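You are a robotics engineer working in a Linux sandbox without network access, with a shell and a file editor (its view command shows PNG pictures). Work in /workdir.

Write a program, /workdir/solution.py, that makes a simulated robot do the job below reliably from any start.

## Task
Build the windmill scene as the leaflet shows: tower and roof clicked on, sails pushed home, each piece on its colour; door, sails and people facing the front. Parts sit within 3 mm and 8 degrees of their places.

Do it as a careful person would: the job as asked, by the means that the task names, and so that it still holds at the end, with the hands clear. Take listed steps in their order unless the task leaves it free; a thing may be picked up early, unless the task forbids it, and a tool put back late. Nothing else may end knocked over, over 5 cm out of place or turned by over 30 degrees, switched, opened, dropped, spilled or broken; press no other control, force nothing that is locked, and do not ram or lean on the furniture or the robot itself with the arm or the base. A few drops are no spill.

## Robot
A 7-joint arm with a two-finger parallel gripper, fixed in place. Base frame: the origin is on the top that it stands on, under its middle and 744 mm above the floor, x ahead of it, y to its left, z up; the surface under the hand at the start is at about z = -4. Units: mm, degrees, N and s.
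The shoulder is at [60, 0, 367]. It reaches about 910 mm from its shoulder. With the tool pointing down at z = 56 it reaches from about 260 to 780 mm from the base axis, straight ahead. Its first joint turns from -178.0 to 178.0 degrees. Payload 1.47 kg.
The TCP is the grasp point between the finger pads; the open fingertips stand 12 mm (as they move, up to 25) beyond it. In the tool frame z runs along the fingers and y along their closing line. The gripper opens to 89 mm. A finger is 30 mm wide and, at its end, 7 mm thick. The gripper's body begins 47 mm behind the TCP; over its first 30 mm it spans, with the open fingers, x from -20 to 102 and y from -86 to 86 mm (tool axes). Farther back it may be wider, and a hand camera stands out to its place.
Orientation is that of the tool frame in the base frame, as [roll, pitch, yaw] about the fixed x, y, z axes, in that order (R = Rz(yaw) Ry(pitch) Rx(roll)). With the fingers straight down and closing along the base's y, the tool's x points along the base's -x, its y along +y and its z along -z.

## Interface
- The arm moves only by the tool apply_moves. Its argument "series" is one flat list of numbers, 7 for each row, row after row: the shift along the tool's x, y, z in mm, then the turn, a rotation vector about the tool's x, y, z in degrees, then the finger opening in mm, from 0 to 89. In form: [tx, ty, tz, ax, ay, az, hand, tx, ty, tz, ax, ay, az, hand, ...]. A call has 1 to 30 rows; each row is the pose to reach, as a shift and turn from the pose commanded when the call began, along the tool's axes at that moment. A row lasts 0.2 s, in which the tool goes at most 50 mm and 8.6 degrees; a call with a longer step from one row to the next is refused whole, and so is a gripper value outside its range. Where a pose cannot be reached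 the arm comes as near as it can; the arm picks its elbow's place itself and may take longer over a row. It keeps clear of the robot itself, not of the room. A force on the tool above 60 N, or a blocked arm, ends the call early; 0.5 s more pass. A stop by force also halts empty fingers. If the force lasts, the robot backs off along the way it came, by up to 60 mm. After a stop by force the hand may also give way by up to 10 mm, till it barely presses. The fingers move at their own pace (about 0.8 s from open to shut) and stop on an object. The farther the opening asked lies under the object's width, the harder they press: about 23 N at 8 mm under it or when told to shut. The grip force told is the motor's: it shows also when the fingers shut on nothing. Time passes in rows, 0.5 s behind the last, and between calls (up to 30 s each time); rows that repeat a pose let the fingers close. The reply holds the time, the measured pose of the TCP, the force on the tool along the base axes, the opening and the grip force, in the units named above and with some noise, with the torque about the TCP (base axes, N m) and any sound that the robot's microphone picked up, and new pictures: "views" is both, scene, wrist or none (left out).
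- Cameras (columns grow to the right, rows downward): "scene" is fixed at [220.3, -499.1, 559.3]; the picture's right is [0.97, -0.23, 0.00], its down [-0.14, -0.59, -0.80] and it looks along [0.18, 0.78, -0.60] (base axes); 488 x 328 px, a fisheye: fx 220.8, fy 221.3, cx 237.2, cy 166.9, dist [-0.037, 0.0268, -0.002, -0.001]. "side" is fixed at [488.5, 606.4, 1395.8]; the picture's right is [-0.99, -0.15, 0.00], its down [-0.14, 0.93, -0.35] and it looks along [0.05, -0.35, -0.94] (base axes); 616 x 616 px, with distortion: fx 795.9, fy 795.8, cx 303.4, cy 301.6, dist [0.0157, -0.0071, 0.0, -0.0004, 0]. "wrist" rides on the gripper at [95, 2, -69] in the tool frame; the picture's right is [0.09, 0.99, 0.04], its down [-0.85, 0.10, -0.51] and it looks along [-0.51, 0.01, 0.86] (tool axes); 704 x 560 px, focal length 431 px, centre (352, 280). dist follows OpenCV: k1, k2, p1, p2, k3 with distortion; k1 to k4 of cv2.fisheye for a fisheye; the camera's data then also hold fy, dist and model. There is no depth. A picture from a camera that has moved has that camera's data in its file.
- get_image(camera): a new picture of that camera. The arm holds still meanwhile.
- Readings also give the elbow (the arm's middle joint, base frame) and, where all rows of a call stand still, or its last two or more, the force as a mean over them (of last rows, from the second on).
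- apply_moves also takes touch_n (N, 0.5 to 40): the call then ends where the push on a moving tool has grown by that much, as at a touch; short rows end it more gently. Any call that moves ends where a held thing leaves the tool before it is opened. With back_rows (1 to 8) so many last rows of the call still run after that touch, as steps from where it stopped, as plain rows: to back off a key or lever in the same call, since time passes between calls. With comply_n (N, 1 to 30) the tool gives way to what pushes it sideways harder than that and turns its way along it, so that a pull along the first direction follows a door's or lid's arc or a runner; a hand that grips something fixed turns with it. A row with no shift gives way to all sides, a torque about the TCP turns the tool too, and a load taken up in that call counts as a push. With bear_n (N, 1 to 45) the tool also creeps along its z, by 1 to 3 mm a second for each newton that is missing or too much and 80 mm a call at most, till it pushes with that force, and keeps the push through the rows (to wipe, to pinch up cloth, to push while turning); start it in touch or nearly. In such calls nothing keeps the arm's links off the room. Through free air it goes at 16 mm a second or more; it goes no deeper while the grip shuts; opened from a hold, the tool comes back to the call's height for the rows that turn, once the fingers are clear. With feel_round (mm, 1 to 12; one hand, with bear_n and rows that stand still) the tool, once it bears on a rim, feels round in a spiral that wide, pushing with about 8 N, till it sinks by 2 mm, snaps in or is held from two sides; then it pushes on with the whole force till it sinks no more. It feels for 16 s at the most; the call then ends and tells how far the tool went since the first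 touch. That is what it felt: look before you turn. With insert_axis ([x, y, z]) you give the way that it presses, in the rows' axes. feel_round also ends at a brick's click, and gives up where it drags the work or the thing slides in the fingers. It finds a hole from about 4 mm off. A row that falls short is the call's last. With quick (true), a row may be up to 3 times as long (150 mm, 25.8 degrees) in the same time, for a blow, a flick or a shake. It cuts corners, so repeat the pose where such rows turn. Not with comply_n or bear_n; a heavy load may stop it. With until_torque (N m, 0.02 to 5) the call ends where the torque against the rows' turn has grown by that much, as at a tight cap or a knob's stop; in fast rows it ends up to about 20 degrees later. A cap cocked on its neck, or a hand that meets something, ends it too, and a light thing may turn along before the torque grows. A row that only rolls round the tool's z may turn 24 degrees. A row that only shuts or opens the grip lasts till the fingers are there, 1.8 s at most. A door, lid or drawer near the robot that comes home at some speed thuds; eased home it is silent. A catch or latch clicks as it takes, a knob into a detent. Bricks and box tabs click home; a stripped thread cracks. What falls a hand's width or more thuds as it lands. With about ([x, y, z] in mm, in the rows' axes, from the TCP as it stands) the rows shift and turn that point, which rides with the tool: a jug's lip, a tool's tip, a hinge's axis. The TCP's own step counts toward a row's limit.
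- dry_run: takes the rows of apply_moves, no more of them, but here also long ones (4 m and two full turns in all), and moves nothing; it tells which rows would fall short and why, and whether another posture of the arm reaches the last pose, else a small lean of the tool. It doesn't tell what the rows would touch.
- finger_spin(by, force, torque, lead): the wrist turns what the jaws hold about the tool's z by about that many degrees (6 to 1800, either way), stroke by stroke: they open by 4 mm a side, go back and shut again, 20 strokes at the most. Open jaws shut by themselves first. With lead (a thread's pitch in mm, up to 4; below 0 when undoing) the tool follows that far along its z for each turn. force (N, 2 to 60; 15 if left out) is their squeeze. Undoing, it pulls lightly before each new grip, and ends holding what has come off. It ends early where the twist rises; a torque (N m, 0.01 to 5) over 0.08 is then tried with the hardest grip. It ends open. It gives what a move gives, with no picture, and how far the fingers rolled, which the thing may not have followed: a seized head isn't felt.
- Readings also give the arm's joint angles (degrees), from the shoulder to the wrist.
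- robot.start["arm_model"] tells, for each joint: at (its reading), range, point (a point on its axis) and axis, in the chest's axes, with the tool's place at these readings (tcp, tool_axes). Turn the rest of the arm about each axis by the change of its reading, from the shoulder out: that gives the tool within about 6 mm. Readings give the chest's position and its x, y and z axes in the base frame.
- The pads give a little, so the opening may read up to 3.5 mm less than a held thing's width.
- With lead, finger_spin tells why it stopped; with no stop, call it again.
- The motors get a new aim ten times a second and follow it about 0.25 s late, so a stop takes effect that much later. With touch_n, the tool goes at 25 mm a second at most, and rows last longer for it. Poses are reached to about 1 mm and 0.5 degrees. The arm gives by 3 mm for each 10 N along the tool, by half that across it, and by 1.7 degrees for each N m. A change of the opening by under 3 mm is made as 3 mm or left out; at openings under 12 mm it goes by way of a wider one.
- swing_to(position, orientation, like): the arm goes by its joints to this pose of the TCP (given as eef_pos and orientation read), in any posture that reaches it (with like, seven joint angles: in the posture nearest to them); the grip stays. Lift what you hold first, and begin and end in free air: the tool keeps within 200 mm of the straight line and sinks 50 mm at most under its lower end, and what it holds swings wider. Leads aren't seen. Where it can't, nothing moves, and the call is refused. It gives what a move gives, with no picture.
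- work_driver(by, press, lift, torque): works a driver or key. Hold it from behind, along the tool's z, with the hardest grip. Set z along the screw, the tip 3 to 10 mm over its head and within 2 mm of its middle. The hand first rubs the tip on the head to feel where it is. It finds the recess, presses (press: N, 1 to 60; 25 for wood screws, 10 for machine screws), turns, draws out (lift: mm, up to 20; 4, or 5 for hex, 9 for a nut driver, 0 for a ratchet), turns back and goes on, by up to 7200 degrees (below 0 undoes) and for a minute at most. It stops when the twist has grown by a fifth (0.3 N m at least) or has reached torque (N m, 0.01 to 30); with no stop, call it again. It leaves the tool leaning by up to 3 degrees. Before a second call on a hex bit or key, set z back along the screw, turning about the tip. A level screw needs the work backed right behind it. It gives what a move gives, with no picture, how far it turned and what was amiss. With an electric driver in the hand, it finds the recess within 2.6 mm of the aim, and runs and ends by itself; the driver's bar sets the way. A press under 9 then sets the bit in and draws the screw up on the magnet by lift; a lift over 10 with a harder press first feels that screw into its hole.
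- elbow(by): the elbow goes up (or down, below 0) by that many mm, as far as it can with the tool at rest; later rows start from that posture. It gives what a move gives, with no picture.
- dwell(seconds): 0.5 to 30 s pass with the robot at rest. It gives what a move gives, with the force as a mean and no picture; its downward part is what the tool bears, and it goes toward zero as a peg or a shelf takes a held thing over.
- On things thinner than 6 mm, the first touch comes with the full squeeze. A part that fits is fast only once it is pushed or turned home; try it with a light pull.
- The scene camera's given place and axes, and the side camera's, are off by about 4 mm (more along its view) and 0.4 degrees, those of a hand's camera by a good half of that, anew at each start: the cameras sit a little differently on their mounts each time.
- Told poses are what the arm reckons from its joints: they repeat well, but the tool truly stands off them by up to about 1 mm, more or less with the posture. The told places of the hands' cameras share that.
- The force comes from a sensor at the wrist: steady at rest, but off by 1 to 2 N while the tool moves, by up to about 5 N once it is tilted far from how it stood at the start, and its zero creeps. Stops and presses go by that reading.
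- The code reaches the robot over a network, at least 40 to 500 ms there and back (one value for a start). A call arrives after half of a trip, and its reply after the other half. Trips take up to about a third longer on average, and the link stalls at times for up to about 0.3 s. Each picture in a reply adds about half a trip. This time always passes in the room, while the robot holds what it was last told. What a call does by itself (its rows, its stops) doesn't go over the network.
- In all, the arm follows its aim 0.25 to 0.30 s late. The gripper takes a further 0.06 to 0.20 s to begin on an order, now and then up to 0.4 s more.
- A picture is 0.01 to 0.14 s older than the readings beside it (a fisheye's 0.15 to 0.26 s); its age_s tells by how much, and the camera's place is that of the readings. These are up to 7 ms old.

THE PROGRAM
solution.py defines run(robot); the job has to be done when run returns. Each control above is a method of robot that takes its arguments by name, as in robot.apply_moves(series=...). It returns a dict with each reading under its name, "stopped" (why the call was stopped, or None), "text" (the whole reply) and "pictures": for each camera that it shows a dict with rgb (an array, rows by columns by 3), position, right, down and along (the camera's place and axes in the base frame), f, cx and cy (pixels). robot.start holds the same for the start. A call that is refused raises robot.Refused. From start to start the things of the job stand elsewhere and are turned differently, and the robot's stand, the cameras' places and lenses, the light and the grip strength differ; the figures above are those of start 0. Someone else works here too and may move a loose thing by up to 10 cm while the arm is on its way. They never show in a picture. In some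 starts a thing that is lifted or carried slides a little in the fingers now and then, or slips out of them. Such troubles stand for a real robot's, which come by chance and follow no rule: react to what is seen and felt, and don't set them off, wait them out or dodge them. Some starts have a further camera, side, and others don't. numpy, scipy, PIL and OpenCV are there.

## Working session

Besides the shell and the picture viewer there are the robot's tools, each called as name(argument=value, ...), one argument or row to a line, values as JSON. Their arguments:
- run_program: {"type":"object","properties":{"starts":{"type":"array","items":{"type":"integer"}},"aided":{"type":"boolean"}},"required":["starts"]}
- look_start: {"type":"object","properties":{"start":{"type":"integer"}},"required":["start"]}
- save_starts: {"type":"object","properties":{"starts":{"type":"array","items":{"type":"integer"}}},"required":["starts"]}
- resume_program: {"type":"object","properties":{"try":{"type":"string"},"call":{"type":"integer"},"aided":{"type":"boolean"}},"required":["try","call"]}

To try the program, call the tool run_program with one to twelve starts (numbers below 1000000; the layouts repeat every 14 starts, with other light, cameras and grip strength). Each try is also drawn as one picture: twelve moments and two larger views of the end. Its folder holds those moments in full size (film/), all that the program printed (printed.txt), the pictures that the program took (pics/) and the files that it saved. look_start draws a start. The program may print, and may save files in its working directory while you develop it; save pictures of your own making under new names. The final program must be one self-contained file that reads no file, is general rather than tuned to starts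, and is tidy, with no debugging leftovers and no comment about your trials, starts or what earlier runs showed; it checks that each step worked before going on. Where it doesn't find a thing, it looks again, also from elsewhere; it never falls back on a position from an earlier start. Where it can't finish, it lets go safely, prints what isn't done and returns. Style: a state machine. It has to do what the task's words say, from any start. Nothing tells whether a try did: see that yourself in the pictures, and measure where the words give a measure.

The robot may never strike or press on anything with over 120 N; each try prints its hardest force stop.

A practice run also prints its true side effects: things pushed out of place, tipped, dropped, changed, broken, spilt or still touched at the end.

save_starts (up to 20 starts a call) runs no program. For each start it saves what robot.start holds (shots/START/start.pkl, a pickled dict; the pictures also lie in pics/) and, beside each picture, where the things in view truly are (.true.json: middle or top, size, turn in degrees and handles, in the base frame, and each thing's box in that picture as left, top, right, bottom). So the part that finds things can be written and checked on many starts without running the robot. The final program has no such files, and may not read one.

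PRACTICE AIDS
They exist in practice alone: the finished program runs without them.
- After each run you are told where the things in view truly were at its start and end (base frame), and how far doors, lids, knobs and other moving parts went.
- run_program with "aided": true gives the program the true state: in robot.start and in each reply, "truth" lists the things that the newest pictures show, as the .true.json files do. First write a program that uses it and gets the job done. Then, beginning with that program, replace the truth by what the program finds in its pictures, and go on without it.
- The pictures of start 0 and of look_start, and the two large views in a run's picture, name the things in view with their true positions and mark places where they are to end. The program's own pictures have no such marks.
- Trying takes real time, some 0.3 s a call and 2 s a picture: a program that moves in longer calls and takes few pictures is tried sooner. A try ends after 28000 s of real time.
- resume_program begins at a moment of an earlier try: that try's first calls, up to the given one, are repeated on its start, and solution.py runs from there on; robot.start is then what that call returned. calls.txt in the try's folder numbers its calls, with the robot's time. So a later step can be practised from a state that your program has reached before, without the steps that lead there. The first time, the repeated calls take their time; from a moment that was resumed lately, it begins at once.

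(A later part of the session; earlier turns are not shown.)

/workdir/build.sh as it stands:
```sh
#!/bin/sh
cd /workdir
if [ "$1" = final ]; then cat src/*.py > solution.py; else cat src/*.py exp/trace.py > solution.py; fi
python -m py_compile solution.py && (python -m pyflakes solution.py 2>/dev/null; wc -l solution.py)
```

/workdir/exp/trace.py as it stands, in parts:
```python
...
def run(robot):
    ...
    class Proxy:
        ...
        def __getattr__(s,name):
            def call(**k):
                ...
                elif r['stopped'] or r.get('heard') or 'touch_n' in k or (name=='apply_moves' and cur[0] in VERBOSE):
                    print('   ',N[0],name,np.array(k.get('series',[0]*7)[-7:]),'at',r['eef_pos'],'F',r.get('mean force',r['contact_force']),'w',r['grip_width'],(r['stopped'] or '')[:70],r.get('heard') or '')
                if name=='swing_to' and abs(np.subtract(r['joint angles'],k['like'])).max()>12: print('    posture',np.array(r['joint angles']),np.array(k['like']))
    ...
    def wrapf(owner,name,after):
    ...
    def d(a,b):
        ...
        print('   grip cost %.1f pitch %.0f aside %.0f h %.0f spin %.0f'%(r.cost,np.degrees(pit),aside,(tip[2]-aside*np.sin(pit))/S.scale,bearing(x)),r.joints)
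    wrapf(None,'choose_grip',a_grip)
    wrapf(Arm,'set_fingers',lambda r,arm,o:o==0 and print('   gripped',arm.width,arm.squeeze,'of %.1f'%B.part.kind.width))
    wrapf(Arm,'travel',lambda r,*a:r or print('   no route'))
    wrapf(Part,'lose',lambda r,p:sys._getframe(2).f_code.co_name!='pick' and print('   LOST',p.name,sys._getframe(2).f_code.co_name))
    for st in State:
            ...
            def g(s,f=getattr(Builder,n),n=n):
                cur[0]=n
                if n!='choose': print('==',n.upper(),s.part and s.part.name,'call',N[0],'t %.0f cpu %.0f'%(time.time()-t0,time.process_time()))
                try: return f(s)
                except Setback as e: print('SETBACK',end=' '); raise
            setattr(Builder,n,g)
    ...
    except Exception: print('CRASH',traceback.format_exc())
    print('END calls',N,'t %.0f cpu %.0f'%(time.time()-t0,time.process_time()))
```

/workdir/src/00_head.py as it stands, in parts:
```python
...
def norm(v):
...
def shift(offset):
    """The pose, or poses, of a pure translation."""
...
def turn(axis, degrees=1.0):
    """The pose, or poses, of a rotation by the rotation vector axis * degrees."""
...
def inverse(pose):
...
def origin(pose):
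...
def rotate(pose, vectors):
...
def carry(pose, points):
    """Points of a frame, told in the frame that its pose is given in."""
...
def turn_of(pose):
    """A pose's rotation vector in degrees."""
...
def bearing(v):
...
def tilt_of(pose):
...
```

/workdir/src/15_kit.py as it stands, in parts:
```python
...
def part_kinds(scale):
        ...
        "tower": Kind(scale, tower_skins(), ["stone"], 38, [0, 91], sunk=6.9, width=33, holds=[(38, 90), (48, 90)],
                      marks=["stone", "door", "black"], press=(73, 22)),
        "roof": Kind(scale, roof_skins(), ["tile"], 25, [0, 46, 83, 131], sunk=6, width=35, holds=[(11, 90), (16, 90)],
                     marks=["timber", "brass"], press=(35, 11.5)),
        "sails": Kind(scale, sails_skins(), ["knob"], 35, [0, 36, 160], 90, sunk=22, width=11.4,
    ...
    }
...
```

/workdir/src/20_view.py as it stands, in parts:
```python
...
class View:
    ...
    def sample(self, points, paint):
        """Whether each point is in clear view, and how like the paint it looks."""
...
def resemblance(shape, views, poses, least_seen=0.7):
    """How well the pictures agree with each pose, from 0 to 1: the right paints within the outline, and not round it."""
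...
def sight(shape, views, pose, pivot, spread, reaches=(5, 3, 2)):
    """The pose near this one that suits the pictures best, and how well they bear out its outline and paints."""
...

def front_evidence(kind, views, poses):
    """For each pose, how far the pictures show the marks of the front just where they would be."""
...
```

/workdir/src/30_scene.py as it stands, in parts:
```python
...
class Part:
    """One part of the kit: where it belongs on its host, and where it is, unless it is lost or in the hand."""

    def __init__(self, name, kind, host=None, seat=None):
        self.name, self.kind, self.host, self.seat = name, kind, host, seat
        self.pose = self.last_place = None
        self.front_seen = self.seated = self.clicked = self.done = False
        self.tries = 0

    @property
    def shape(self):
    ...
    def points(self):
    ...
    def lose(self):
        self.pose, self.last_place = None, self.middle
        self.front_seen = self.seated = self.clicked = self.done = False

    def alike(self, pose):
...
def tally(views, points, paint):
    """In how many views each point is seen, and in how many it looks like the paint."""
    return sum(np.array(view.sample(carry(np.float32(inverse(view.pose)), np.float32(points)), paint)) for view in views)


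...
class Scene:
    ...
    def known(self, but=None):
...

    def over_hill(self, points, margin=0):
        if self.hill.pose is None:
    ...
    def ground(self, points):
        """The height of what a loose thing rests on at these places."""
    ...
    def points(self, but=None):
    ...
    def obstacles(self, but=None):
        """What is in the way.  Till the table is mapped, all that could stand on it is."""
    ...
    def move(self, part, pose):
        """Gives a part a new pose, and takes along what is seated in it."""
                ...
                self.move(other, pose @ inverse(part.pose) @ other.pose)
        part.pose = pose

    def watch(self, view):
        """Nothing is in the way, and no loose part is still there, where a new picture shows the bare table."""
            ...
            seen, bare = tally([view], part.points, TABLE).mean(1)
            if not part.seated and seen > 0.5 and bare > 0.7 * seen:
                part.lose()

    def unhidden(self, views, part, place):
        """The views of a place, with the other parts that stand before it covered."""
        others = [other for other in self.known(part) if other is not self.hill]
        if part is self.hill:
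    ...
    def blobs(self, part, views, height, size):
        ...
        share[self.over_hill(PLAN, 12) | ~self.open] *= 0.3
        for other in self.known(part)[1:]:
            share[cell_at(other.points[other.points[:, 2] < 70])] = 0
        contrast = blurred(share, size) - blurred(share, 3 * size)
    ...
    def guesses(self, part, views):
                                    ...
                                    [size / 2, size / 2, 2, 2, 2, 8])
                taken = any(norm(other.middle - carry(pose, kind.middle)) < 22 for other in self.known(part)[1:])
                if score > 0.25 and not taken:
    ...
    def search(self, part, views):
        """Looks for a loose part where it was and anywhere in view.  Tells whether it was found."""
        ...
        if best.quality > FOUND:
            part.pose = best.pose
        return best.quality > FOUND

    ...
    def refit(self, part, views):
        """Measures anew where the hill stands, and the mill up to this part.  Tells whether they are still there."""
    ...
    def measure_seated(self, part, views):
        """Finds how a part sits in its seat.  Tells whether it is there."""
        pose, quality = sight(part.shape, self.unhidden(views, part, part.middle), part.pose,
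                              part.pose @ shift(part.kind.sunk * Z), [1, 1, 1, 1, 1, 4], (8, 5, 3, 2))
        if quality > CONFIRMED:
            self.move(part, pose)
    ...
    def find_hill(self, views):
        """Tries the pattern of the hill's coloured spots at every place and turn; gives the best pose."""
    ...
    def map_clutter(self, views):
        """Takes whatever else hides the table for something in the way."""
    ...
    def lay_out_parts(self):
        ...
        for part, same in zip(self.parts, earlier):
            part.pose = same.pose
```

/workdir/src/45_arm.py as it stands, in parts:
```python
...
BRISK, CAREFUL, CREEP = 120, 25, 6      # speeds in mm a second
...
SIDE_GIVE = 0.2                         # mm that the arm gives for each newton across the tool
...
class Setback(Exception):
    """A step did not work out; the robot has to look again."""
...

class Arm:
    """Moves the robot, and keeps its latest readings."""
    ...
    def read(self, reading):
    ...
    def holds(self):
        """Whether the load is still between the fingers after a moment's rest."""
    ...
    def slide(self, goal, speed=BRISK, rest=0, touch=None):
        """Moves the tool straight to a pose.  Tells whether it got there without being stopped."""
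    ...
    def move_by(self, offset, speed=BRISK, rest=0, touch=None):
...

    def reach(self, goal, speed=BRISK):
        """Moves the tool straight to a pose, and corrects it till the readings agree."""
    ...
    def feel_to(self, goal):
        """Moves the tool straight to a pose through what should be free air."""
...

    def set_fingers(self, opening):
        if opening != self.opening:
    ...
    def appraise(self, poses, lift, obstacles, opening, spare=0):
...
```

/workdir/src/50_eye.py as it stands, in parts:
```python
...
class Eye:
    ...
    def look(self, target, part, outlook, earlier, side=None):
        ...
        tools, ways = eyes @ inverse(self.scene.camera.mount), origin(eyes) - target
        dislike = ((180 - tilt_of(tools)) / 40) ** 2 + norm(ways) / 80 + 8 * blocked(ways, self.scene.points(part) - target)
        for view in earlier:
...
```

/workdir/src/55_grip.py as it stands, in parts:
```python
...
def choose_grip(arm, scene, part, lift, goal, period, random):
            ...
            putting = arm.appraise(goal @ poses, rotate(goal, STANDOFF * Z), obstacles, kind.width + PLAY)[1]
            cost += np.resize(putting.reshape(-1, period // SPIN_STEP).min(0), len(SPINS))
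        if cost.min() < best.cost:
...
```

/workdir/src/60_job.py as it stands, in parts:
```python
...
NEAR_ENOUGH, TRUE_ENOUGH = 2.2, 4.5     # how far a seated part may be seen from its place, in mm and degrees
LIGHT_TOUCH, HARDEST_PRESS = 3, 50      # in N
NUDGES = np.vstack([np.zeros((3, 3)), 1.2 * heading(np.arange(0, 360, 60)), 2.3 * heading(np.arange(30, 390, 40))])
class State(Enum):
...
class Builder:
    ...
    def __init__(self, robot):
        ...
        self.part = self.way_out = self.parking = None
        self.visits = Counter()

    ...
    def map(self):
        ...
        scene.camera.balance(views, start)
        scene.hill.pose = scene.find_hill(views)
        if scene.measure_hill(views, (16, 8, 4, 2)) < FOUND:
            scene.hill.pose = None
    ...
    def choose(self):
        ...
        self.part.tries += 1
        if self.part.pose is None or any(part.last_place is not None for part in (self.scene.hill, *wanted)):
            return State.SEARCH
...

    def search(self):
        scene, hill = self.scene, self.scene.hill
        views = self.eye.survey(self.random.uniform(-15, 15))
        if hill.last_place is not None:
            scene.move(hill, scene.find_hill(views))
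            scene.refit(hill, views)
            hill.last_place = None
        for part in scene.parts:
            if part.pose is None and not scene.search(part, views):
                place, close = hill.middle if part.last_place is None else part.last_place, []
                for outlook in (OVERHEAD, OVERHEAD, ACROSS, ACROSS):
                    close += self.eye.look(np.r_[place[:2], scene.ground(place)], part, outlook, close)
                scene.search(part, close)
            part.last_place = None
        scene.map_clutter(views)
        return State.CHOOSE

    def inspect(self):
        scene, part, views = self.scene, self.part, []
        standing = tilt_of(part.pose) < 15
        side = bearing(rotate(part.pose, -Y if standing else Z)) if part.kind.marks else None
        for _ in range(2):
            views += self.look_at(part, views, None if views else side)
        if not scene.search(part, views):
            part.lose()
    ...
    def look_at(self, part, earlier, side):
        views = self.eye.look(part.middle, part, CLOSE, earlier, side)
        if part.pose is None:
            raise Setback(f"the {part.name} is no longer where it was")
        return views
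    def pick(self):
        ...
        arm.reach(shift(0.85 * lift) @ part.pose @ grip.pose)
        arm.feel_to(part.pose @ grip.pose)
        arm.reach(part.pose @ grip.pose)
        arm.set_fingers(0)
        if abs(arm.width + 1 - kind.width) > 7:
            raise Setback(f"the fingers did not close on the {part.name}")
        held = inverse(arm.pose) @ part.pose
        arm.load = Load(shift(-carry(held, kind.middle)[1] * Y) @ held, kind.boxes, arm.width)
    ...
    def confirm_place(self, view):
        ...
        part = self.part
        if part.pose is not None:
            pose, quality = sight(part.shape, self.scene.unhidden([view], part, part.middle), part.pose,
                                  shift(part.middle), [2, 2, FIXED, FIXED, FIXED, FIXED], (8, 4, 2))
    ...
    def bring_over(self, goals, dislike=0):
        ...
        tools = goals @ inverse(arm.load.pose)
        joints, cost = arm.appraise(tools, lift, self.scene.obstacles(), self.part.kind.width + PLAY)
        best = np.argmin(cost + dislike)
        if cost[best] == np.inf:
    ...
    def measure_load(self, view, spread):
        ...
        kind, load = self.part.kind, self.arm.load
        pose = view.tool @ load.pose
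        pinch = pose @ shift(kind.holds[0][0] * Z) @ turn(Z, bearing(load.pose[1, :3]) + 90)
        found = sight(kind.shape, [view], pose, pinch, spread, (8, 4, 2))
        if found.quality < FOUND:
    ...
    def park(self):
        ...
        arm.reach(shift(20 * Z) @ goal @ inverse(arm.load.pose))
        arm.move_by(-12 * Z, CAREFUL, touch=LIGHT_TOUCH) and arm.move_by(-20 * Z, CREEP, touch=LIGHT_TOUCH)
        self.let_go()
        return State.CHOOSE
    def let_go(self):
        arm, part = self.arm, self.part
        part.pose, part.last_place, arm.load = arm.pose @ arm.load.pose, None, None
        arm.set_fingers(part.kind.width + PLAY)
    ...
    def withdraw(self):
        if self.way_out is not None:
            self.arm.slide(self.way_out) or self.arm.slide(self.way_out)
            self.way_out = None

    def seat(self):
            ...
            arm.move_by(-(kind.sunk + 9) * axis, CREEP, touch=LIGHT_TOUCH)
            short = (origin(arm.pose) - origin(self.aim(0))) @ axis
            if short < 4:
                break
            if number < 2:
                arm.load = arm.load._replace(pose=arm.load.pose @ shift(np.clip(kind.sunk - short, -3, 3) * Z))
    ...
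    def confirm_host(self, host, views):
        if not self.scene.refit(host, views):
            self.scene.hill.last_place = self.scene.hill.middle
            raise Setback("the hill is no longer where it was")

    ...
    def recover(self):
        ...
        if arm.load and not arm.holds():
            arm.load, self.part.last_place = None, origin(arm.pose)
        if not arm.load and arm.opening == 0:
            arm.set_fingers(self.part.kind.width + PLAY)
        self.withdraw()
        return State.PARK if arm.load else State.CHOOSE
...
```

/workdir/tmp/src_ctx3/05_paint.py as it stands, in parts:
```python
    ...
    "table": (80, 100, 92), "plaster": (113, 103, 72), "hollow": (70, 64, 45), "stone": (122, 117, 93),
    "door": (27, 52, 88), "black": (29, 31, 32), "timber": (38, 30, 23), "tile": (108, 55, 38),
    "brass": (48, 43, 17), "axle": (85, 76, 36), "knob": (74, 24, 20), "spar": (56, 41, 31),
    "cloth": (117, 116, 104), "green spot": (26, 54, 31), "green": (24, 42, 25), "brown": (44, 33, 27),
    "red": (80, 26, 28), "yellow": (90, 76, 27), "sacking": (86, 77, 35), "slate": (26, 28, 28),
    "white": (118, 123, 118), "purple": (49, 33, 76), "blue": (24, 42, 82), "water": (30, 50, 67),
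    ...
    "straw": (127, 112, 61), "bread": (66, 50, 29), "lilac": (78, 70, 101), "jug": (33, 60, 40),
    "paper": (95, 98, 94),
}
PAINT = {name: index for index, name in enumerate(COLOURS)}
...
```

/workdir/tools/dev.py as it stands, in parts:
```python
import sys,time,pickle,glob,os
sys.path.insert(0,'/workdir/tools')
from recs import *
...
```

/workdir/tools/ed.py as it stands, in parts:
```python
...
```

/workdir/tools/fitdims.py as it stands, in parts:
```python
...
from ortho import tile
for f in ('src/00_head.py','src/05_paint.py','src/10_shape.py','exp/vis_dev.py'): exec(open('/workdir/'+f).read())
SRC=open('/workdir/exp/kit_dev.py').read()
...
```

View /workdir/tmp/a.png

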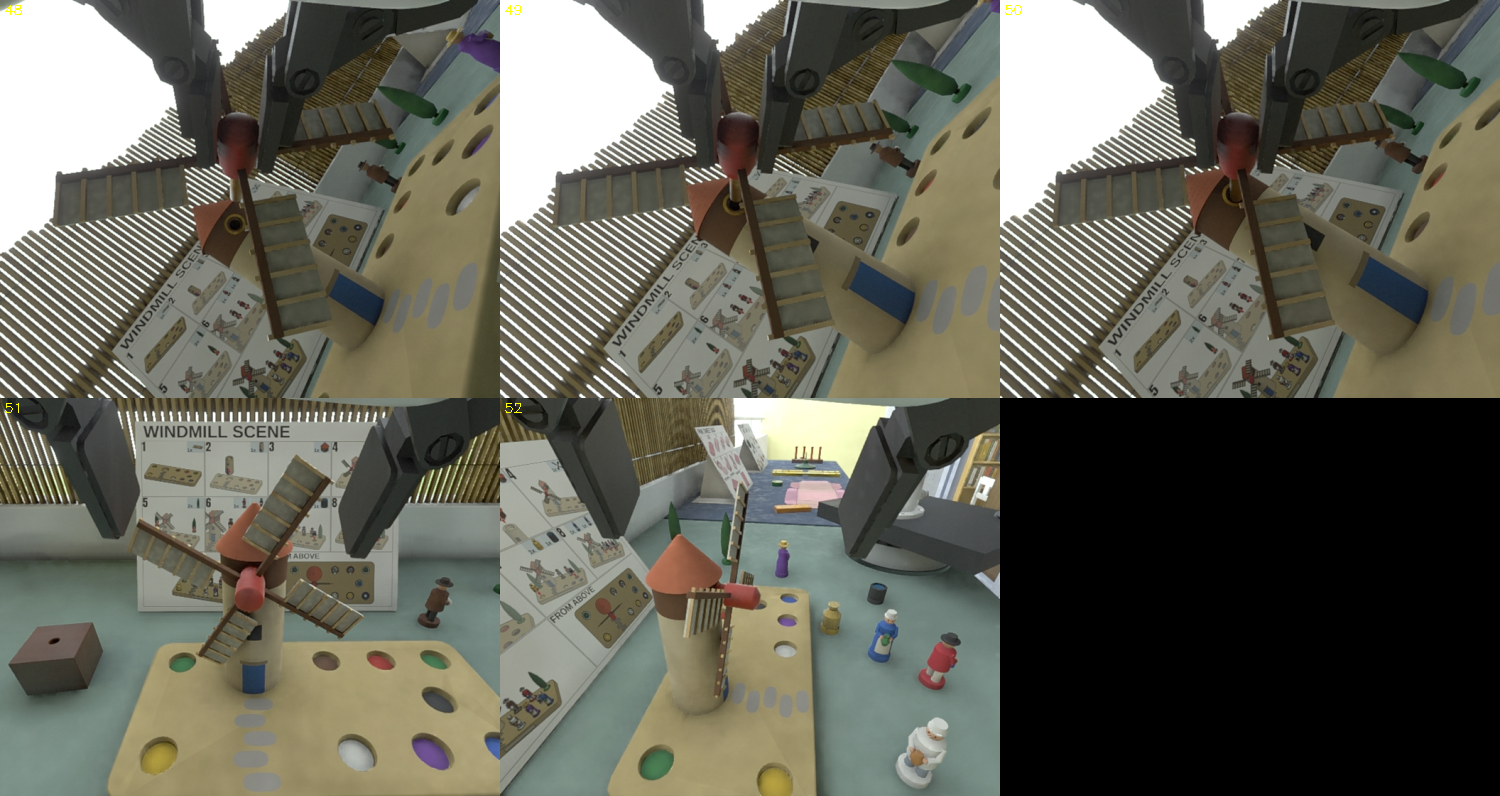

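```bash
cd /workdir
cat > /tmp/e.py <<'EOF'
import sys; sys.path.insert(0,'/workdir/tools')
from ed import *
sub('src/05_paint.py',
 ('"door": (27, 52, 88), "black": (29, 31, 32),','"door": (22, 57, 108), "black": (28, 31, 33),'),
 ('"axle": (85, 76, 36), "knob": (74, 24, 20)','"axle": (68, 58, 33), "knob": (68, 26, 22)'),
 ('"cloth": (117, 116, 104)','"cloth": (102, 101, 87)'),
 ('"sacking": (86, 77, 35)','"sacking": (82, 74, 38)'),
 ('    "paper": (95, 98, 94),\n',''))
sub('src/15_kit.py',('marks=["stone", "door", "black"]','marks=["stone", "door"]'),('press=(35, 11.5)','press=(41, 0)'))
sub('src/30_scene.py',
 ('''where it belongs on its host, and where it is, unless it is lost or in the hand."""''','''where it belongs on its host, and where it was last seen, unless it is in the hand."""'''),
 ('''        self.pose = self.last_place = None
        self.front_seen = self.seated = self.clicked = self.done = False
        self.tries = 0
''','''        self.pose, self.lost, self.tries = None, True, 0
        self.front_seen = self.seated = self.clicked = self.done = False
'''),
 ('''        self.pose, self.last_place = None, self.middle
        self.front_seen = self.seated = self.clicked = self.done = False
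''','''        self.lost, self.done = True, False

    def set_loose(self, pose):
        self.pose = pose
        self.lost = self.front_seen = self.seated = self.clicked = self.done = False
'''),
 ('''    return sum(np.array(view.sample(carry(np.float32(inverse(view.pose)), np.float32(points)), paint)) for view in views)
''','''    counts = np.zeros((2, *points.shape[:-1]))
    for view in views:
        counts += view.sample(carry(np.float32(inverse(view.pose)), np.float32(points)), paint)
    return counts
'''),
 ('''    def over_hill(self''','''    def lost(self):
        return {part for part in (self.hill, *self.parts) if part.lost}

    def over_hill(self'''),
 ('''        part.pose = pose

    def watch''','''        part.pose, part.lost = pose, False

    def watch'''),
 ('if not part.seated and seen > 0.5','if not (part.seated or part.lost) and seen > 0.5'),
 ('others = [other for other in self.known(part) if other is not self.hill]','others = self.neighbours(part)'),
 ('''    def lost(self):''','''    def neighbours(self, part):
        return [other for other in self.known(part) if other.host and not other.lost]

    def lost(self):'''),
 ('''        for other in self.known(part)[1:]:
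            share''','''        for other in self.neighbours(part):
            share'''),
 ('< 22 for other in self.known(part)[1:])','< 22 for other in self.neighbours(part))'),
 ('''            part.pose = best.pose
        return best''','''            part.set_loose(best.pose)
        return best'''),
 ('''        pose, quality = sight(part.shape, self.unhidden(views, part, part.middle), part.pose,
                              part.pose @ shift(part.kind.sunk * Z), [1, 1, 1, 1, 1, 4], (8, 5, 3, 2))
''','''        views = self.unhidden(views, part, part.middle)
        pose = spun(part.kind, views, part.pose)
        pose, quality = sight(part.shape, views, pose, pose @ shift(part.kind.sunk * Z), [1, 1, 1, 1, 1, 4], (8, 5, 3, 2))
'''),
 ('''            part.pose = same.pose''','''            part.pose, part.lost = same.pose, same.lost'''))
sub('src/20_view.py',('''def front_evidence''','''def spun(kind, views, pose):
    """The pose as the pictures show it turned about its axis, if it is that of the sails, which spin easily."""
    if kind.period != 90:
        return pose
    poses = pose @ turn(Z, np.arange(-44, 45, 4))
    return poses[resemblance(kind.shape, views, poses).argmax()]


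def front_evidence'''))
cut('src/45_arm.py','    def reach(self','    def set_fingers','''    def reach(self, goal, speed=BRISK, touch=None):
        """Moves the tool straight to a pose through what should be free air."""
        if not self.slide(goal, speed, 2, touch):
            raise Setback(f"the way was not free: {self.stopped}")

    def feel_round(self, direction, force):
        """Rubs what is held round on a rim till it sinks in."""
        self.read(self.robot.apply_moves(series=[0, 0, 0, 0, 0, 0, self.opening] * 2, bear_n=force, feel_round=3,
                                         insert_axis=rotate(inverse(self.aim), direction).tolist()))
        self.aim = self.pose

    def give_way(self, axis, force):
        """The shift that brings the force on the tool, across an axis, toward the given one."""
        push = self.force - force
        return SIDE_GIVE * (push - axis * (push @ axis))

''')
sub('src/45_arm.py',('''class Arm:''','''def leaning(tools):
    """What it costs to hold the hand other than straight down."""
    return ((180 - tilt_of(tools)) / 40) ** 2


class Arm:'''))
sub('src/50_eye.py',('((180 - tilt_of(tools)) / 40) ** 2 + norm','leaning(tools) + norm'))
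sub('src/55_grip.py',('''            cost += np.resize(putting.reshape''','''            putting += leaning(goal @ poses)
            cost += np.resize(putting.reshape'''))
sub('src/60_job.py',
 ('self.visits = Counter()','self.visits, self.unfound = Counter(), set()'),
 ('''        scene.hill.pose = scene.find_hill(views)
''','''        scene.hill.set_loose(scene.find_hill(views))
'''),
 ('if self.part.pose is None or any(part.last_place is not None for part in (self.scene.hill, *wanted)):','if self.part.lost or self.scene.lost() - self.unfound:'),
 ('''        if part.pose is None:
            raise Setback(f"the {part.name} is no''','''        if part.lost:
            raise Setback(f"the {part.name} is no'''),
 ('''        arm.feel_to(part.pose @ grip.pose)
        arm.reach(part.pose @ grip.pose)
''','''        arm.reach(part.pose @ grip.pose, CAREFUL, touch=6)
'''),
 ('''        if abs(arm.width + 1 - kind.width) > 7:
''','''        if abs(arm.width + 1 - kind.width) > 7:
            arm.set_fingers(kind.width + PLAY)
'''),
 ('''        part.lose()
        arm.move_by(0.3''','''        part.set_loose(None)
        arm.move_by(0.3'''),
 ('        if part.pose is not None:\n            pose, quality','        if not part.lost:\n            pose, quality'),
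 ('''        joints, cost = arm.appraise(tools, lift, self.scene.obstacles(), self.part.kind.width + PLAY)
        best = np.argmin(cost + dislike)''','''        joints, cost = arm.appraise(tools, lift, self.scene.obstacles(), self.part.kind.width + PLAY)
        best = np.argmin(cost + leaning(tools) + dislike)'''),
 ('''        pose = view.tool @ load.pose
        pinch = pose @ shift(kind.holds[0][0] * Z) @ turn(Z, bearing(load.pose[1, :3]) + 90)
''','''        pinch = view.tool @ load.pose @ shift(kind.middle) @ turn(Z, bearing(load.pose[1, :3]) + 90)
        pose = spun(kind, [view], view.tool @ load.pose)
'''),
 ('''        arm.move_by(-12 * Z, CAREFUL, touch=LIGHT_TOUCH) and arm.move_by(-20 * Z, CREEP, touch=LIGHT_TOUCH)
''','''        arm.move_by(-32 * Z, CREEP, touch=LIGHT_TOUCH)
'''),
 ('part.pose, part.last_place, arm.load = arm.pose @ arm.load.pose, None, None','part.pose, arm.load = arm.pose @ arm.load.pose, None'),
 ('''            self.arm.slide(self.way_out) or self.arm.slide(self.way_out)
            self.way_out = None''','''            way_out, self.way_out = self.way_out, None
            if not self.arm.slide(way_out):
                self.arm.slide(way_out)'''),
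 ('''            self.scene.hill.last_place = self.scene.hill.middle
''','''            self.scene.hill.lose()
'''),
 ('''            arm.load, self.part.last_place = None, origin(arm.pose)
        if not arm.load and arm.opening == 0:
            arm.set_fingers(self.part.kind.width + PLAY)
''','''            arm.load, self.part.pose = None, shift([*origin(arm.pose)[:2], self.scene.ground(origin(arm.pose))])
            self.part.lose()
            arm.set_fingers(self.part.kind.width + PLAY)
'''),
 ('''            short = (origin(arm.pose) - origin(self.aim(0))) @ axis
            if short < 4:
                break
''','''            limit = min(kind.sunk / 2 + 0.75, 6) if kind.press else 3.5
            short = (origin(arm.pose) - origin(self.aim(0))) @ axis
            if short > limit:
                arm.feel_round(-axis, 3)
            if (origin(arm.pose) - origin(self.aim(0))) @ axis < limit:
                break
'''),
 ('''        for _ in range(2):
            arm.move_by(arm.give_way(axis, free_force), rest=2)
''','''        arm.move_by(0 * Z, rest=2)
        for _ in range(10):
            step = arm.give_way(axis, free_force + RESTING * Z)
            if norm(step) < 0.1:
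                break
            arm.move_by(step, rest=2)
'''),
 ('LIGHT_TOUCH, HARDEST_PRESS = 3, 50      # in N','RESTING, LIGHT_TOUCH, HARDEST_PRESS = 1.5, 3, 50        # forces in N'))
cut('src/60_job.py','    def search(self)','    def inspect','''    def search(self):
        scene, hill = self.scene, self.scene.hill
        views = self.eye.survey(self.random.uniform(-15, 15))
        if hill.lost and views and not scene.refit(hill, views):
            scene.move(hill, scene.find_hill(views))
            scene.refit(hill, views)
        for part in scene.parts:
            if part.lost and not part.seated:
                scene.search(part, views)
            if part.lost:
                place, close = hill.middle if part.pose is None else part.middle, []
                for outlook in (OVERHEAD, OVERHEAD, ACROSS, ACROSS):
                    close += self.eye.look(place, part, outlook, close)
                if not (part.seated and scene.measure_seated(part, close)):
                    scene.search(part, close + views * part.seated)
        self.unfound = scene.lost()
        scene.map_clutter(views)
        return State.CHOOSE

''')
sub('exp/trace.py',
 ("wrapf(Arm,'travel',lambda r,*a:r or print('   no route'))",
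  "def a_travel(r,arm,goal,joints,obs):\n        if r: return\n        N.append(0); print('   no route',len(N)-2,arm.joints,joints)\n        if len(N)<40: pickle.dump(dict(a=arm.joints,b=joints,load=arm.load and tuple(arm.load),w=arm.width,points=obs.points.reshape(-1,3),table=obs.table,start={k:v for k,v in robot.start.items() if k!='pictures'}),open('route%d.pkl'%(len(N)-2),'wb'))\n    wrapf(Arm,'travel',a_travel)"),
 ("lambda r,p:sys._getframe(2).f_code.co_name!='pick' and print(","lambda r,p:print("),
 ("print('END calls',N,","print('END calls',N[:2],"),
 ("(r['stopped'] or '')[:70],r.get('heard') or '')","(r['stopped'] or '').replace('the force on the tool changed by as much as was asked','touch')[:22 if 'as was asked' in str(r['stopped']) else 200],r.get('heard') or '',*(['FEEL',r['text'].split('chest axes')[1][55:].replace('\\n',' '),r['text'].split('time_s')[0]] if 'feel_round' in k else []))"),
 ("    wrapf(None,'choose_grip'","    wrapf(Arm,'reach',lambda r,arm,*a:cur[0]=='seat' and print('      off',origin(arm.pose)-origin(arm.aim),turn_of(arm.pose@inverse(arm.aim))))\n    wrapf(None,'choose_grip'"))
EOF
python /tmp/e.py && ./build.sh
```

```text
1906 solution.py
```

```bash
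cd /workdir && python - <<'EOF'
import sys; sys.path.insert(0,'/workdir/tools')
from ed import *
sub('exp/trace.py',("                cur[0]=n\n","                cur[0]=n\n                if n=='choose' and (time.time()-t0>2400 or s.visits[State.RECOVER]>9 or os.path.exists('/workdir/tmp/stop')): print('GIVEUP'); return State.FINISH\n                if s.visits[State.RECOVER]>14 and n!='finish': return State.FINISH\n"))
EOF
./build.sh; rm -f tmp/stop
```

```text
1908 solution.py
```

run_program(
  starts=[42,43,44,45,46,47,48,49],
  aided=true,
)

```text
start 42: the program ran to its end; ended at 408 s after 258 calls; force stops 0; side effects: none; picture: runs/017_start42/film.png
truly, at the start (base frame, mm): plaster hill middle [598.0, 98.0, 9.0], turned -137.0 degrees; sail cross middle [844.0, 283.0, 44.0], turned 41.0 degrees; clay cypress middle [428.0, -306.0, 57.0], turned -134.0 degrees; clay cypress middle [387.0, -175.0, 57.0], turned -144.0 degrees; brown shepherd figure middle [601.0, -93.0, 35.0], turned 136.0 degrees; red drummer figure middle [171.0, -75.0, 35.0], turned -166.0 degrees; clay well middle [402.0, 190.0, 13.0], turned 133.0 degrees; clay sack middle [432.0, -157.0, 21.0], turned 162.0 degrees; white miller figure middle [444.0, -77.0, 35.0], turned -90.0 degrees; purple lavender seller figure middle [504.0, 199.0, 35.0], turned 127.0 degrees; blue water carrier figure middle [450.0, 278.0, 35.0], turned 103.0 degrees; mill tower middle [573.0, 319.0, 27.0], turned -135.0 degrees; mill roof middle [507.0, 424.0, 34.0], turned 27.0 degrees
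truly, at the end (base frame, mm): plaster hill middle [599.0, 98.0, 9.0], turned -137.0 degrees; sail cross middle [843.0, 283.0, 44.0], turned 41.0 degrees; clay cypress middle [428.0, -306.0, 57.0], turned -134.0 degrees; clay cypress middle [387.0, -175.0, 57.0], turned -144.0 degrees; brown shepherd figure middle [601.0, -93.0, 35.0], turned 136.0 degrees; red drummer figure middle [171.0, -75.0, 35.0], turned -166.0 degrees; clay well middle [402.0, 190.0, 13.0], turned 133.0 degrees; clay sack middle [432.0, -157.0, 21.0], turned 162.0 degrees; white miller figure middle [444.0, -77.0, 35.0], turned -90.0 degrees; purple lavender seller figure middle [504.0, 199.0, 35.0], turned 127.0 degrees; blue water carrier figure middle [450.0, 278.0, 35.0], turned 103.0 degrees; mill tower middle [674.0, 117.0, 77.0], turned -137.0 degrees; mill roof middle [674.0, 117.0, 170.0], turned -136.0 degrees

start 43: the program ran to its end; ended at 449 s after 280 calls; force stops 0; side effects: none; picture: runs/017_start43/film.png
truly, at the start (base frame, mm): plaster hill middle [381.0, 226.0, 6.0], turned -23.0 degrees; sail cross middle [855.0, 177.0, 28.0], turned -26.0 degrees; clay cypress middle [208.0, -233.0, 47.0], turned -119.0 degrees; clay cypress middle [219.0, 62.0, 47.0], turned -137.0 degrees; brown shepherd figure middle [524.0, 44.0, 28.0], turned -129.0 degrees; red drummer figure middle [243.0, -127.0, 28.0], turned -108.0 degrees; clay well middle [393.0, -145.0, 9.0], turned -161.0 degrees; clay sack middle [197.0, -74.0, 16.0], turned -126.0 degrees; white miller figure middle [483.0, -289.0, 28.0], turned 166.0 degrees; purple lavender seller figure middle [302.0, -137.0, 28.0], turned 111.0 degrees; blue water carrier figure middle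 [296.0, 53.0, 28.0], turned -48.0 degrees; mill tower middle [566.0, 352.0, 21.0], turned -171.0 degrees; mill roof middle [544.0, 502.0, 27.0], turned -94.0 degrees; leaflet middle [655.0, -91.0, 131.0], turned -137.0 degrees
truly, at the end (base frame, mm): plaster hill middle [382.0, 227.0, 6.0], turned -24.0 degrees; sail cross middle [856.0, 177.0, 28.0], turned -26.0 degrees; clay cypress middle [208.0, -233.0, 47.0], turned -119.0 degrees; clay cypress middle [219.0, 62.0, 47.0], turned -137.0 degrees; brown shepherd figure middle [524.0, 44.0, 28.0], turned -129.0 degrees; red drummer figure middle [243.0, -127.0, 28.0], turned -108.0 degrees; clay well middle [393.0, -145.0, 9.0], turned -161.0 degrees; clay sack middle [197.0, -74.0, 16.0], turned -126.0 degrees; white miller figure middle [483.0, -289.0, 28.0], turned 166.0 degrees; purple lavender seller figure middle [302.0, -137.0, 28.0], turned 111.0 degrees; blue water carrier figure middle [296.0, 53.0, 28.0], turned -48.0 degrees; mill tower middle [342.0, 280.0, 64.0], turned -26.0 degrees; mill roof middle [342.0, 280.0, 144.0], turned -23.0 degrees

start 44: the program ran to its end; ended at 1321 s after 791 calls; force stops 0; side effects: none; picture: runs/017_start44/film.png
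truly, at the start (base frame, mm): plaster hill middle [549.0, -267.0, 5.0], turned 93.0 degrees; sail cross middle [732.0, -418.0, 35.0], turned -107.0 degrees; clay cypress middle [180.0, -331.0, 46.0], turned 178.0 degrees; clay cypress middle [105.0, -252.0, 46.0], turned -139.0 degrees; brown shepherd figure middle [122.0, -336.0, 27.0], turned 43.0 degrees; red drummer figure middle [-11.0, -493.0, 27.0], turned 27.0 degrees; clay well middle [128.0, -407.0, 8.0], turned -1.0 degrees; clay sack middle [394.0, -107.0, 15.0], turned 28.0 degrees; white miller figure middle [-4.0, -348.0, 27.0], turned 78.0 degrees; purple lavender seller figure middle [358.0, -320.0, 27.0], turned 98.0 degrees; blue water carrier figure middle [48.0, -292.0, 27.0], turned 103.0 degrees; mill tower middle [733.0, -253.0, 20.0], turned 83.0 degrees; mill roof middle [724.0, -65.0, 26.0], turned -118.0 degrees; sail holder middle [711.0, -381.0, 15.0], turned 170.0 degrees; leaflet middle [328.0, -562.0, 132.0], turned -178.0 degrees; purple cotton reel middle [866.0, -269.0, 13.0], turned -121.0 degrees
truly, at the end (base frame, mm): plaster hill middle [521.0, -274.0, 5.0], turned 84.0 degrees; sail cross middle [507.0, -330.0, 134.0], turned -94.0 degrees; clay cypress middle [462.0, -398.0, 62.0], turned 34.0 degrees; clay cypress middle [488.0, -140.0, 62.0], turned -46.0 degrees; brown shepherd figure middle [478.0, -253.0, 43.0], turned 84.0 degrees; red drummer figure middle [483.0, -196.0, 43.0], turned 85.0 degrees; clay well middle [533.0, -169.0, 24.0], turned 22.0 degrees; clay sack middle [555.0, -407.0, 31.0], turned 141.0 degrees; white miller figure middle [571.0, -262.0, 43.0], turned 84.0 degrees; purple lavender seller figure middle [578.0, -206.0, 43.0], turned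 85.0 degrees; blue water carrier figure middle [583.0, -149.0, 43.0], turned 85.0 degrees; mill tower middle [483.0, -328.0, 64.0], turned 85.0 degrees; mill roof middle [483.0, -328.0, 144.0], turned 85.0 degrees

start 45: the program ran to its end; ended at 1384 s after 927 calls; force stops 0; side effects: none; picture: runs/017_start45/film.png
truly, at the start (base frame, mm): plaster hill middle [564.0, 73.0, 4.0], turned -143.0 degrees; sail cross middle [795.0, 279.0, 24.0], turned 104.0 degrees; clay cypress middle [377.0, -133.0, 51.0], turned -142.0 degrees; clay cypress middle [510.0, -290.0, 51.0], turned -100.0 degrees; brown shepherd figure middle [299.0, -256.0, 29.0], turned 165.0 degrees; red drummer figure middle [362.0, -259.0, 29.0], turned -161.0 degrees; clay well middle [425.0, -123.0, 7.0], turned -56.0 degrees; clay sack middle [509.0, -133.0, 16.0], turned -34.0 degrees; white miller figure middle [312.0, 46.0, 29.0], turned -95.0 degrees; purple lavender seller figure middle [258.0, -168.0, 29.0], turned -92.0 degrees; blue water carrier figure middle [212.0, -6.0, 29.0], turned 57.0 degrees; mill tower middle [500.0, 270.0, 21.0], turned 16.0 degrees; mill roof middle [677.0, 380.0, 28.0], turned 82.0 degrees; leaflet middle [724.0, -136.0, 129.0], turned -139.0 degrees
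truly, at the end (base frame, mm): plaster hill middle [590.0, 48.0, 4.0], turned -153.0 degrees; sail cross middle [598.0, 119.0, 45.0], turned 138.0 degrees; clay cypress middle [485.0, -66.0, 69.0], turned -179.0 degrees; clay cypress middle [743.0, 69.0, 69.0], turned 11.0 degrees; brown shepherd figure middle [596.0, -6.0, 47.0], turned -152.0 degrees; red drummer figure middle [540.0, -35.0, 47.0], turned -151.0 degrees; clay well middle [483.0, -5.0, 25.0], turned 142.0 degrees; clay sack middle [695.0, 162.0, 34.0], turned -165.0 degrees; white miller figure middle [547.0, 87.0, 47.0], turned -152.0 degrees; purple lavender seller figure middle [492.0, 59.0, 47.0], turned -153.0 degrees; blue water carrier figure middle [435.0, 29.0, 47.0], turned -151.0 degrees; mill tower middle [665.0, 45.0, 70.0], turned -153.0 degrees; mill roof middle [665.0, 45.0, 161.0], turned -153.0 degrees

start 46: the program ran to its end; ended at 1582 s after 777 calls; force stops 0; side effects: none; picture: runs/017_start46/film.png
truly, at the start (base frame, mm): plaster hill middle [454.0, 29.0, 3.0], turned -130.0 degrees; sail cross middle [694.0, 244.0, 38.0], turned -152.0 degrees; clay cypress middle [215.0, -56.0, 51.0], turned -169.0 degrees; clay cypress middle [330.0, -245.0, 51.0], turned -113.0 degrees; brown shepherd figure middle [323.0, -189.0, 29.0], turned 114.0 degrees; red drummer figure middle [213.0, -208.0, 29.0], turned 40.0 degrees; clay well middle [230.0, -253.0, 7.0], turned -91.0 degrees; clay sack middle [190.0, -351.0, 15.0], turned -109.0 degrees; white miller figure middle [407.0, -208.0, 29.0], turned -160.0 degrees; purple lavender seller figure middle [289.0, -273.0, 29.0], turned 145.0 degrees; blue water carrier figure middle [327.0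, 149.0, 29.0], turned 67.0 degrees; mill tower middle [382.0, 243.0, 21.0], turned -71.0 degrees; mill roof middle [593.0, 456.0, 28.0], turned -139.0 degrees; leaflet middle [635.0, -142.0, 120.0], turned -129.0 degrees
truly, at the end (base frame, mm): plaster hill middle [454.0, 28.0, 3.0], turned -130.0 degrees; sail cross middle [504.0, 73.0, 152.0], turned 51.0 degrees; clay cypress middle [590.0, 108.0, 69.0], turned 13.0 degrees; clay cypress middle [400.0, -120.0, 69.0], turned -59.0 degrees; brown shepherd figure middle [482.0, -20.0, 48.0], turned -130.0 degrees; red drummer figure middle [441.0, -70.0, 48.0], turned -130.0 degrees; clay well middle [230.0, -253.0, 7.0], turned -91.0 degrees; clay sack middle [240.0, -416.0, 15.0], turned -42.0 degrees; white miller figure middle [407.0, -208.0, 29.0], turned -160.0 degrees; purple lavender seller figure middle [289.0, -273.0, 29.0], turned 145.0 degrees; blue water carrier figure middle [327.0, 149.0, 29.0], turned 67.0 degrees; mill tower middle [526.0, 56.0, 71.0], turned -130.0 degrees; mill roof middle [526.0, 56.0, 164.0], turned -129.0 degrees

start 47: the program ran to its end; ended at 762 s after 547 calls; force stops 6, the hardest at 282 N; side effects: none; picture: runs/017_start47/film.png
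truly, at the start (base frame, mm): plaster hill middle [502.0, 255.0, 6.0], turned 133.0 degrees; sail cross middle [805.0, 324.0, 36.0], turned -85.0 degrees; clay cypress middle [396.0, -94.0, 47.0], turned -152.0 degrees; clay cypress middle [271.0, 54.0, 47.0], turned -159.0 degrees; brown shepherd figure middle [460.0, 69.0, 29.0], turned 58.0 degrees; red drummer figure middle [227.0, -211.0, 29.0], turned -115.0 degrees; clay well middle [246.0, -28.0, 9.0], turned 166.0 degrees; clay sack middle [391.0, -160.0, 17.0], turned 1.0 degrees; white miller figure middle [331.0, -59.0, 29.0], turned -68.0 degrees; purple lavender seller figure middle [554.0, -1.0, 29.0], turned 130.0 degrees; blue water carrier figure middle [368.0, 133.0, 29.0], turned 175.0 degrees; mill tower middle [603.0, 404.0, 21.0], turned -162.0 degrees; mill roof middle [699.0, 537.0, 27.0], turned -90.0 degrees; leaflet middle [676.0, -93.0, 130.0], turned -136.0 degrees
truly, at the end (base frame, mm): plaster hill middle [502.0, 255.0, 6.0], turned 133.0 degrees; sail cross middle [805.0, 324.0, 36.0], turned -85.0 degrees; clay cypress middle [555.0, 129.0, 63.0], turned -125.0 degrees; clay cypress middle [380.0, 317.0, 63.0], turned -152.0 degrees; brown shepherd figure middle [458.0, 236.0, 45.0], turned 133.0 degrees; red drummer figure middle [420.0, 277.0, 45.0], turned 133.0 degrees; clay well middle [433.0, 333.0, 25.0], turned -171.0 degrees; clay sack middle [624.0, 193.0, 32.0], turned -41.0 degrees; white miller figure middle [526.0, 300.0, 45.0], turned 133.0 degrees; purple lavender seller figure middle [488.0, 341.0, 45.0], turned 133.0 degrees; blue water carrier figure middle [449.0, 381.0, 45.0], turned 133.0 degrees; mill tower middle [517.0, 191.0, 65.0], turned 133.0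 degrees; mill roof middle [633.0, 539.0, 27.0], turned -90.0 degrees

start 48: the program ran to its end; ended at 1177 s after 749 calls; force stops 0; side effects: none; picture: runs/017_start48/film.png
truly, at the start (base frame, mm): plaster hill middle [210.0, 363.0, 9.0], turned 173.0 degrees; sail cross middle [511.0, 649.0, 42.0], turned 157.0 degrees; clay cypress middle [444.0, -18.0, 54.0], turned -70.0 degrees; clay cypress middle [441.0, 77.0, 54.0], turned -100.0 degrees; brown shepherd figure middle [364.0, 46.0, 34.0], turned -21.0 degrees; red drummer figure middle [420.0, 135.0, 34.0], turned -164.0 degrees; clay well middle [468.0, 293.0, 12.0], turned 142.0 degrees; clay sack middle [190.0, 20.0, 20.0], turned 109.0 degrees; white miller figure middle [304.0, 170.0, 34.0], turned -107.0 degrees; purple lavender seller figure middle [267.0, -104.0, 34.0], turned 85.0 degrees; blue water carrier figure middle [441.0, 231.0, 34.0], turned 17.0 degrees; mill tower middle [150.0, 580.0, 25.0], turned 130.0 degrees; mill roof middle [350.0, 649.0, 32.0], turned -45.0 degrees; leaflet middle [613.0, 328.0, 127.0], turned -94.0 degrees
truly, at the end (base frame, mm): plaster hill middle [210.0, 362.0, 9.0], turned 172.0 degrees; sail cross middle [271.0, 345.0, 150.0], turned 173.0 degrees; clay cypress middle [344.0, 293.0, 72.0], turned -88.0 degrees; clay cypress middle [63.0, 330.0, 72.0], turned 23.0 degrees; brown shepherd figure middle [186.0, 315.0, 51.0], turned 171.0 degrees; red drummer figure middle [125.0, 324.0, 51.0], turned 171.0 degrees; clay well middle [97.0, 380.0, 30.0], turned 137.0 degrees; clay sack middle [357.0, 394.0, 38.0], turned -165.0 degrees; white miller figure middle [200.0, 418.0, 51.0], turned 172.0 degrees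; purple lavender seller figure middle [138.0, 426.0, 51.0], turned 172.0 degrees; blue water carrier figure middle [77.0, 433.0, 51.0], turned 171.0 degrees; mill tower middle [269.0, 318.0, 73.0], turned 172.0 degrees; mill roof middle [269.0, 318.0, 161.0], turned 173.0 degrees

start 49: the program ran to its end; ended at 169 s after 97 calls; force stops 0; side effects: none; picture: runs/017_start49/film.png
truly, at the start (base frame, mm): plaster hill middle [187.0, 452.0, 6.0], turned -2.0 degrees; sail cross middle [404.0, 659.0, 40.0], turned 68.0 degrees; clay cypress middle [202.0, 277.0, 53.0], turned -107.0 degrees; clay cypress middle [438.0, 20.0, 53.0], turned -117.0 degrees; brown shepherd figure middle [231.0, 49.0, 32.0], turned 175.0 degrees; red drummer figure middle [342.0, 57.0, 32.0], turned 6.0 degrees; clay well middle [368.0, 270.0, 9.0], turned -53.0 degrees; clay sack middle [251.0, -55.0, 18.0], turned 152.0 degrees; white miller figure middle [435.0, 256.0, 32.0], turned 170.0 degrees; purple lavender seller figure middle [344.0, 217.0, 32.0], turned -110.0 degrees; blue water carrier figure middle [110.0, 253.0, 32.0], turned -106.0 degrees; mill tower middle [218.0, 717.0, 23.0], turned 179.0 degrees; mill roof middle [191.0, 609.0, 30.0], turned -26.0 degrees
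truly, at the end (base frame, mm): plaster hill middle [187.0, 452.0, 6.0], turned -2.0 degrees; sail cross middle [404.0, 659.0, 40.0], turned 68.0 degrees; clay cypress middle [202.0, 277.0, 53.0], turned -107.0 degrees; clay cypress middle [438.0, 20.0, 53.0], turned -117.0 degrees; brown shepherd figure middle [231.0, 49.0, 32.0], turned 175.0 degrees; red drummer figure middle [342.0, 57.0, 32.0], turned 6.0 degrees; clay well middle [368.0, 270.0, 9.0], turned -53.0 degrees; clay sack middle [251.0, -55.0, 18.0], turned 152.0 degrees; white miller figure middle [435.0, 256.0, 32.0], turned 170.0 degrees; purple lavender seller figure middle [344.0, 217.0, 32.0], turned -110.0 degrees; blue water carrier figure middle [110.0, 253.0, 32.0], turned -106.0 degrees; mill tower middle [219.0, 721.0, 23.0], turned 101.0 degrees; mill roof middle [191.0, 609.0, 30.0], turned -26.0 degrees; red cotton reel middle [313.0, 799.0, 15.0], turned -90.0 degrees; purple cotton reel middle [381.0, 825.0, 15.0], turned -153.0 degrees; sail holder middle [404.0, 659.0, 18.0], turned -85.0 degrees
```

```bash
cd /workdir; for d in runs/017_*; do echo "#### $d"; grep -e SETBACK -e LOST -e CRASH -e GIVEUP -e "^END" -e "Not done" -e "is built" -e Error $d/log.txt | cut -c1-170 | uniq -c | head -24; grep -c "no route" $d/log.txt; done
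```

```text
#### runs/017_start42
      2 SETBACK pick: there is no room to grip the tower
      1 SETBACK seat: there is no clear way for the arm
     12 SETBACK park: there is no clear way for the arm
      1 Not done: sails, left cypress, right cypress, drummer, shepherd, sack, well, water carrier, lavender seller, miller.
      1 END calls [258, 61] t 330 cpu 38
13
#### runs/017_start43
      1 SETBACK seat: there is no clear way for the arm
     14 SETBACK park: there is no clear way for the arm
      1 Not done: sails, left cypress, right cypress, drummer, shepherd, sack, well, water carrier, lavender seller, miller.
      1 END calls [280, 76] t 343 cpu 39
15
#### runs/017_start44
      1    LOST hill confirm_host
      1 SETBACK check: the hill is no longer where it was
      1    LOST sails check
      1 SETBACK check: the sails is not in its place
      1 The scene is built.
      1 END calls [791, 183] t 911 cpu 61
0
#### runs/017_start45
      1    LOST hill confirm_host
      1 SETBACK check: the hill is no longer where it was
      1    LOST sails check
      1 SETBACK check: the sails is not in its place
      1 Not done: sails.
      1 END calls [927, 232] t 1022 cpu 74
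2
#### runs/017_start46
      1 SETBACK seat: the sails does not go in
      9 SETBACK seat: there is no clear way for the arm
      1 GIVEUP
      1 Not done: sack, well, water carrier, lavender seller, miller.
      1 END calls [777, 126] t 1169 cpu 60
16
#### runs/017_start47
      1    LOST roof watch
      1 SETBACK inspect: the roof is no longer where it was
      1 SETBACK search: the force on the tool passed its limit at 79 N (the readings are from after the stop); the commanded pose is now the measured one
      1 SETBACK search: the force on the tool passed its limit at 89 N (the readings are from after the stop); the commanded pose is now the measured one
      1 SETBACK search: the force on the tool passed its limit at 74 N (the readings are from after the stop); the commanded pose is now the measured one
      1 SETBACK inspect: the force on the tool passed its limit at 282 N (the readings are from after the stop); the commanded pose is now the measured one
      1 SETBACK inspect: the force on the tool passed its limit at 97 N (the readings are from after the stop); the commanded pose is now the measured one
      1 SETBACK inspect: the force on the tool passed its limit at 60 N (the readings are from after the stop); the commanded pose is now the measured one
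      1 Not done: roof, sails.
      1 END calls [547, 122] t 589 cpu 52
0
#### runs/017_start48
      1    LOST tower inspect
      1 SETBACK park: there is no clear way for the arm
      4 SETBACK seat: there is no clear way for the arm
      1    LOST miller inspect
      1 The scene is built.
      1 END calls [749, 157] t 852 cpu 65
25
#### runs/017_start49
     15 SETBACK park: there is no clear way for the arm
      1 Not done: tower, roof, sails, left cypress, right cypress, drummer, shepherd, sack, well, water carrier, lavender seller, miller.
      1 END calls [97, 35] t 143 cpu 26
16
```

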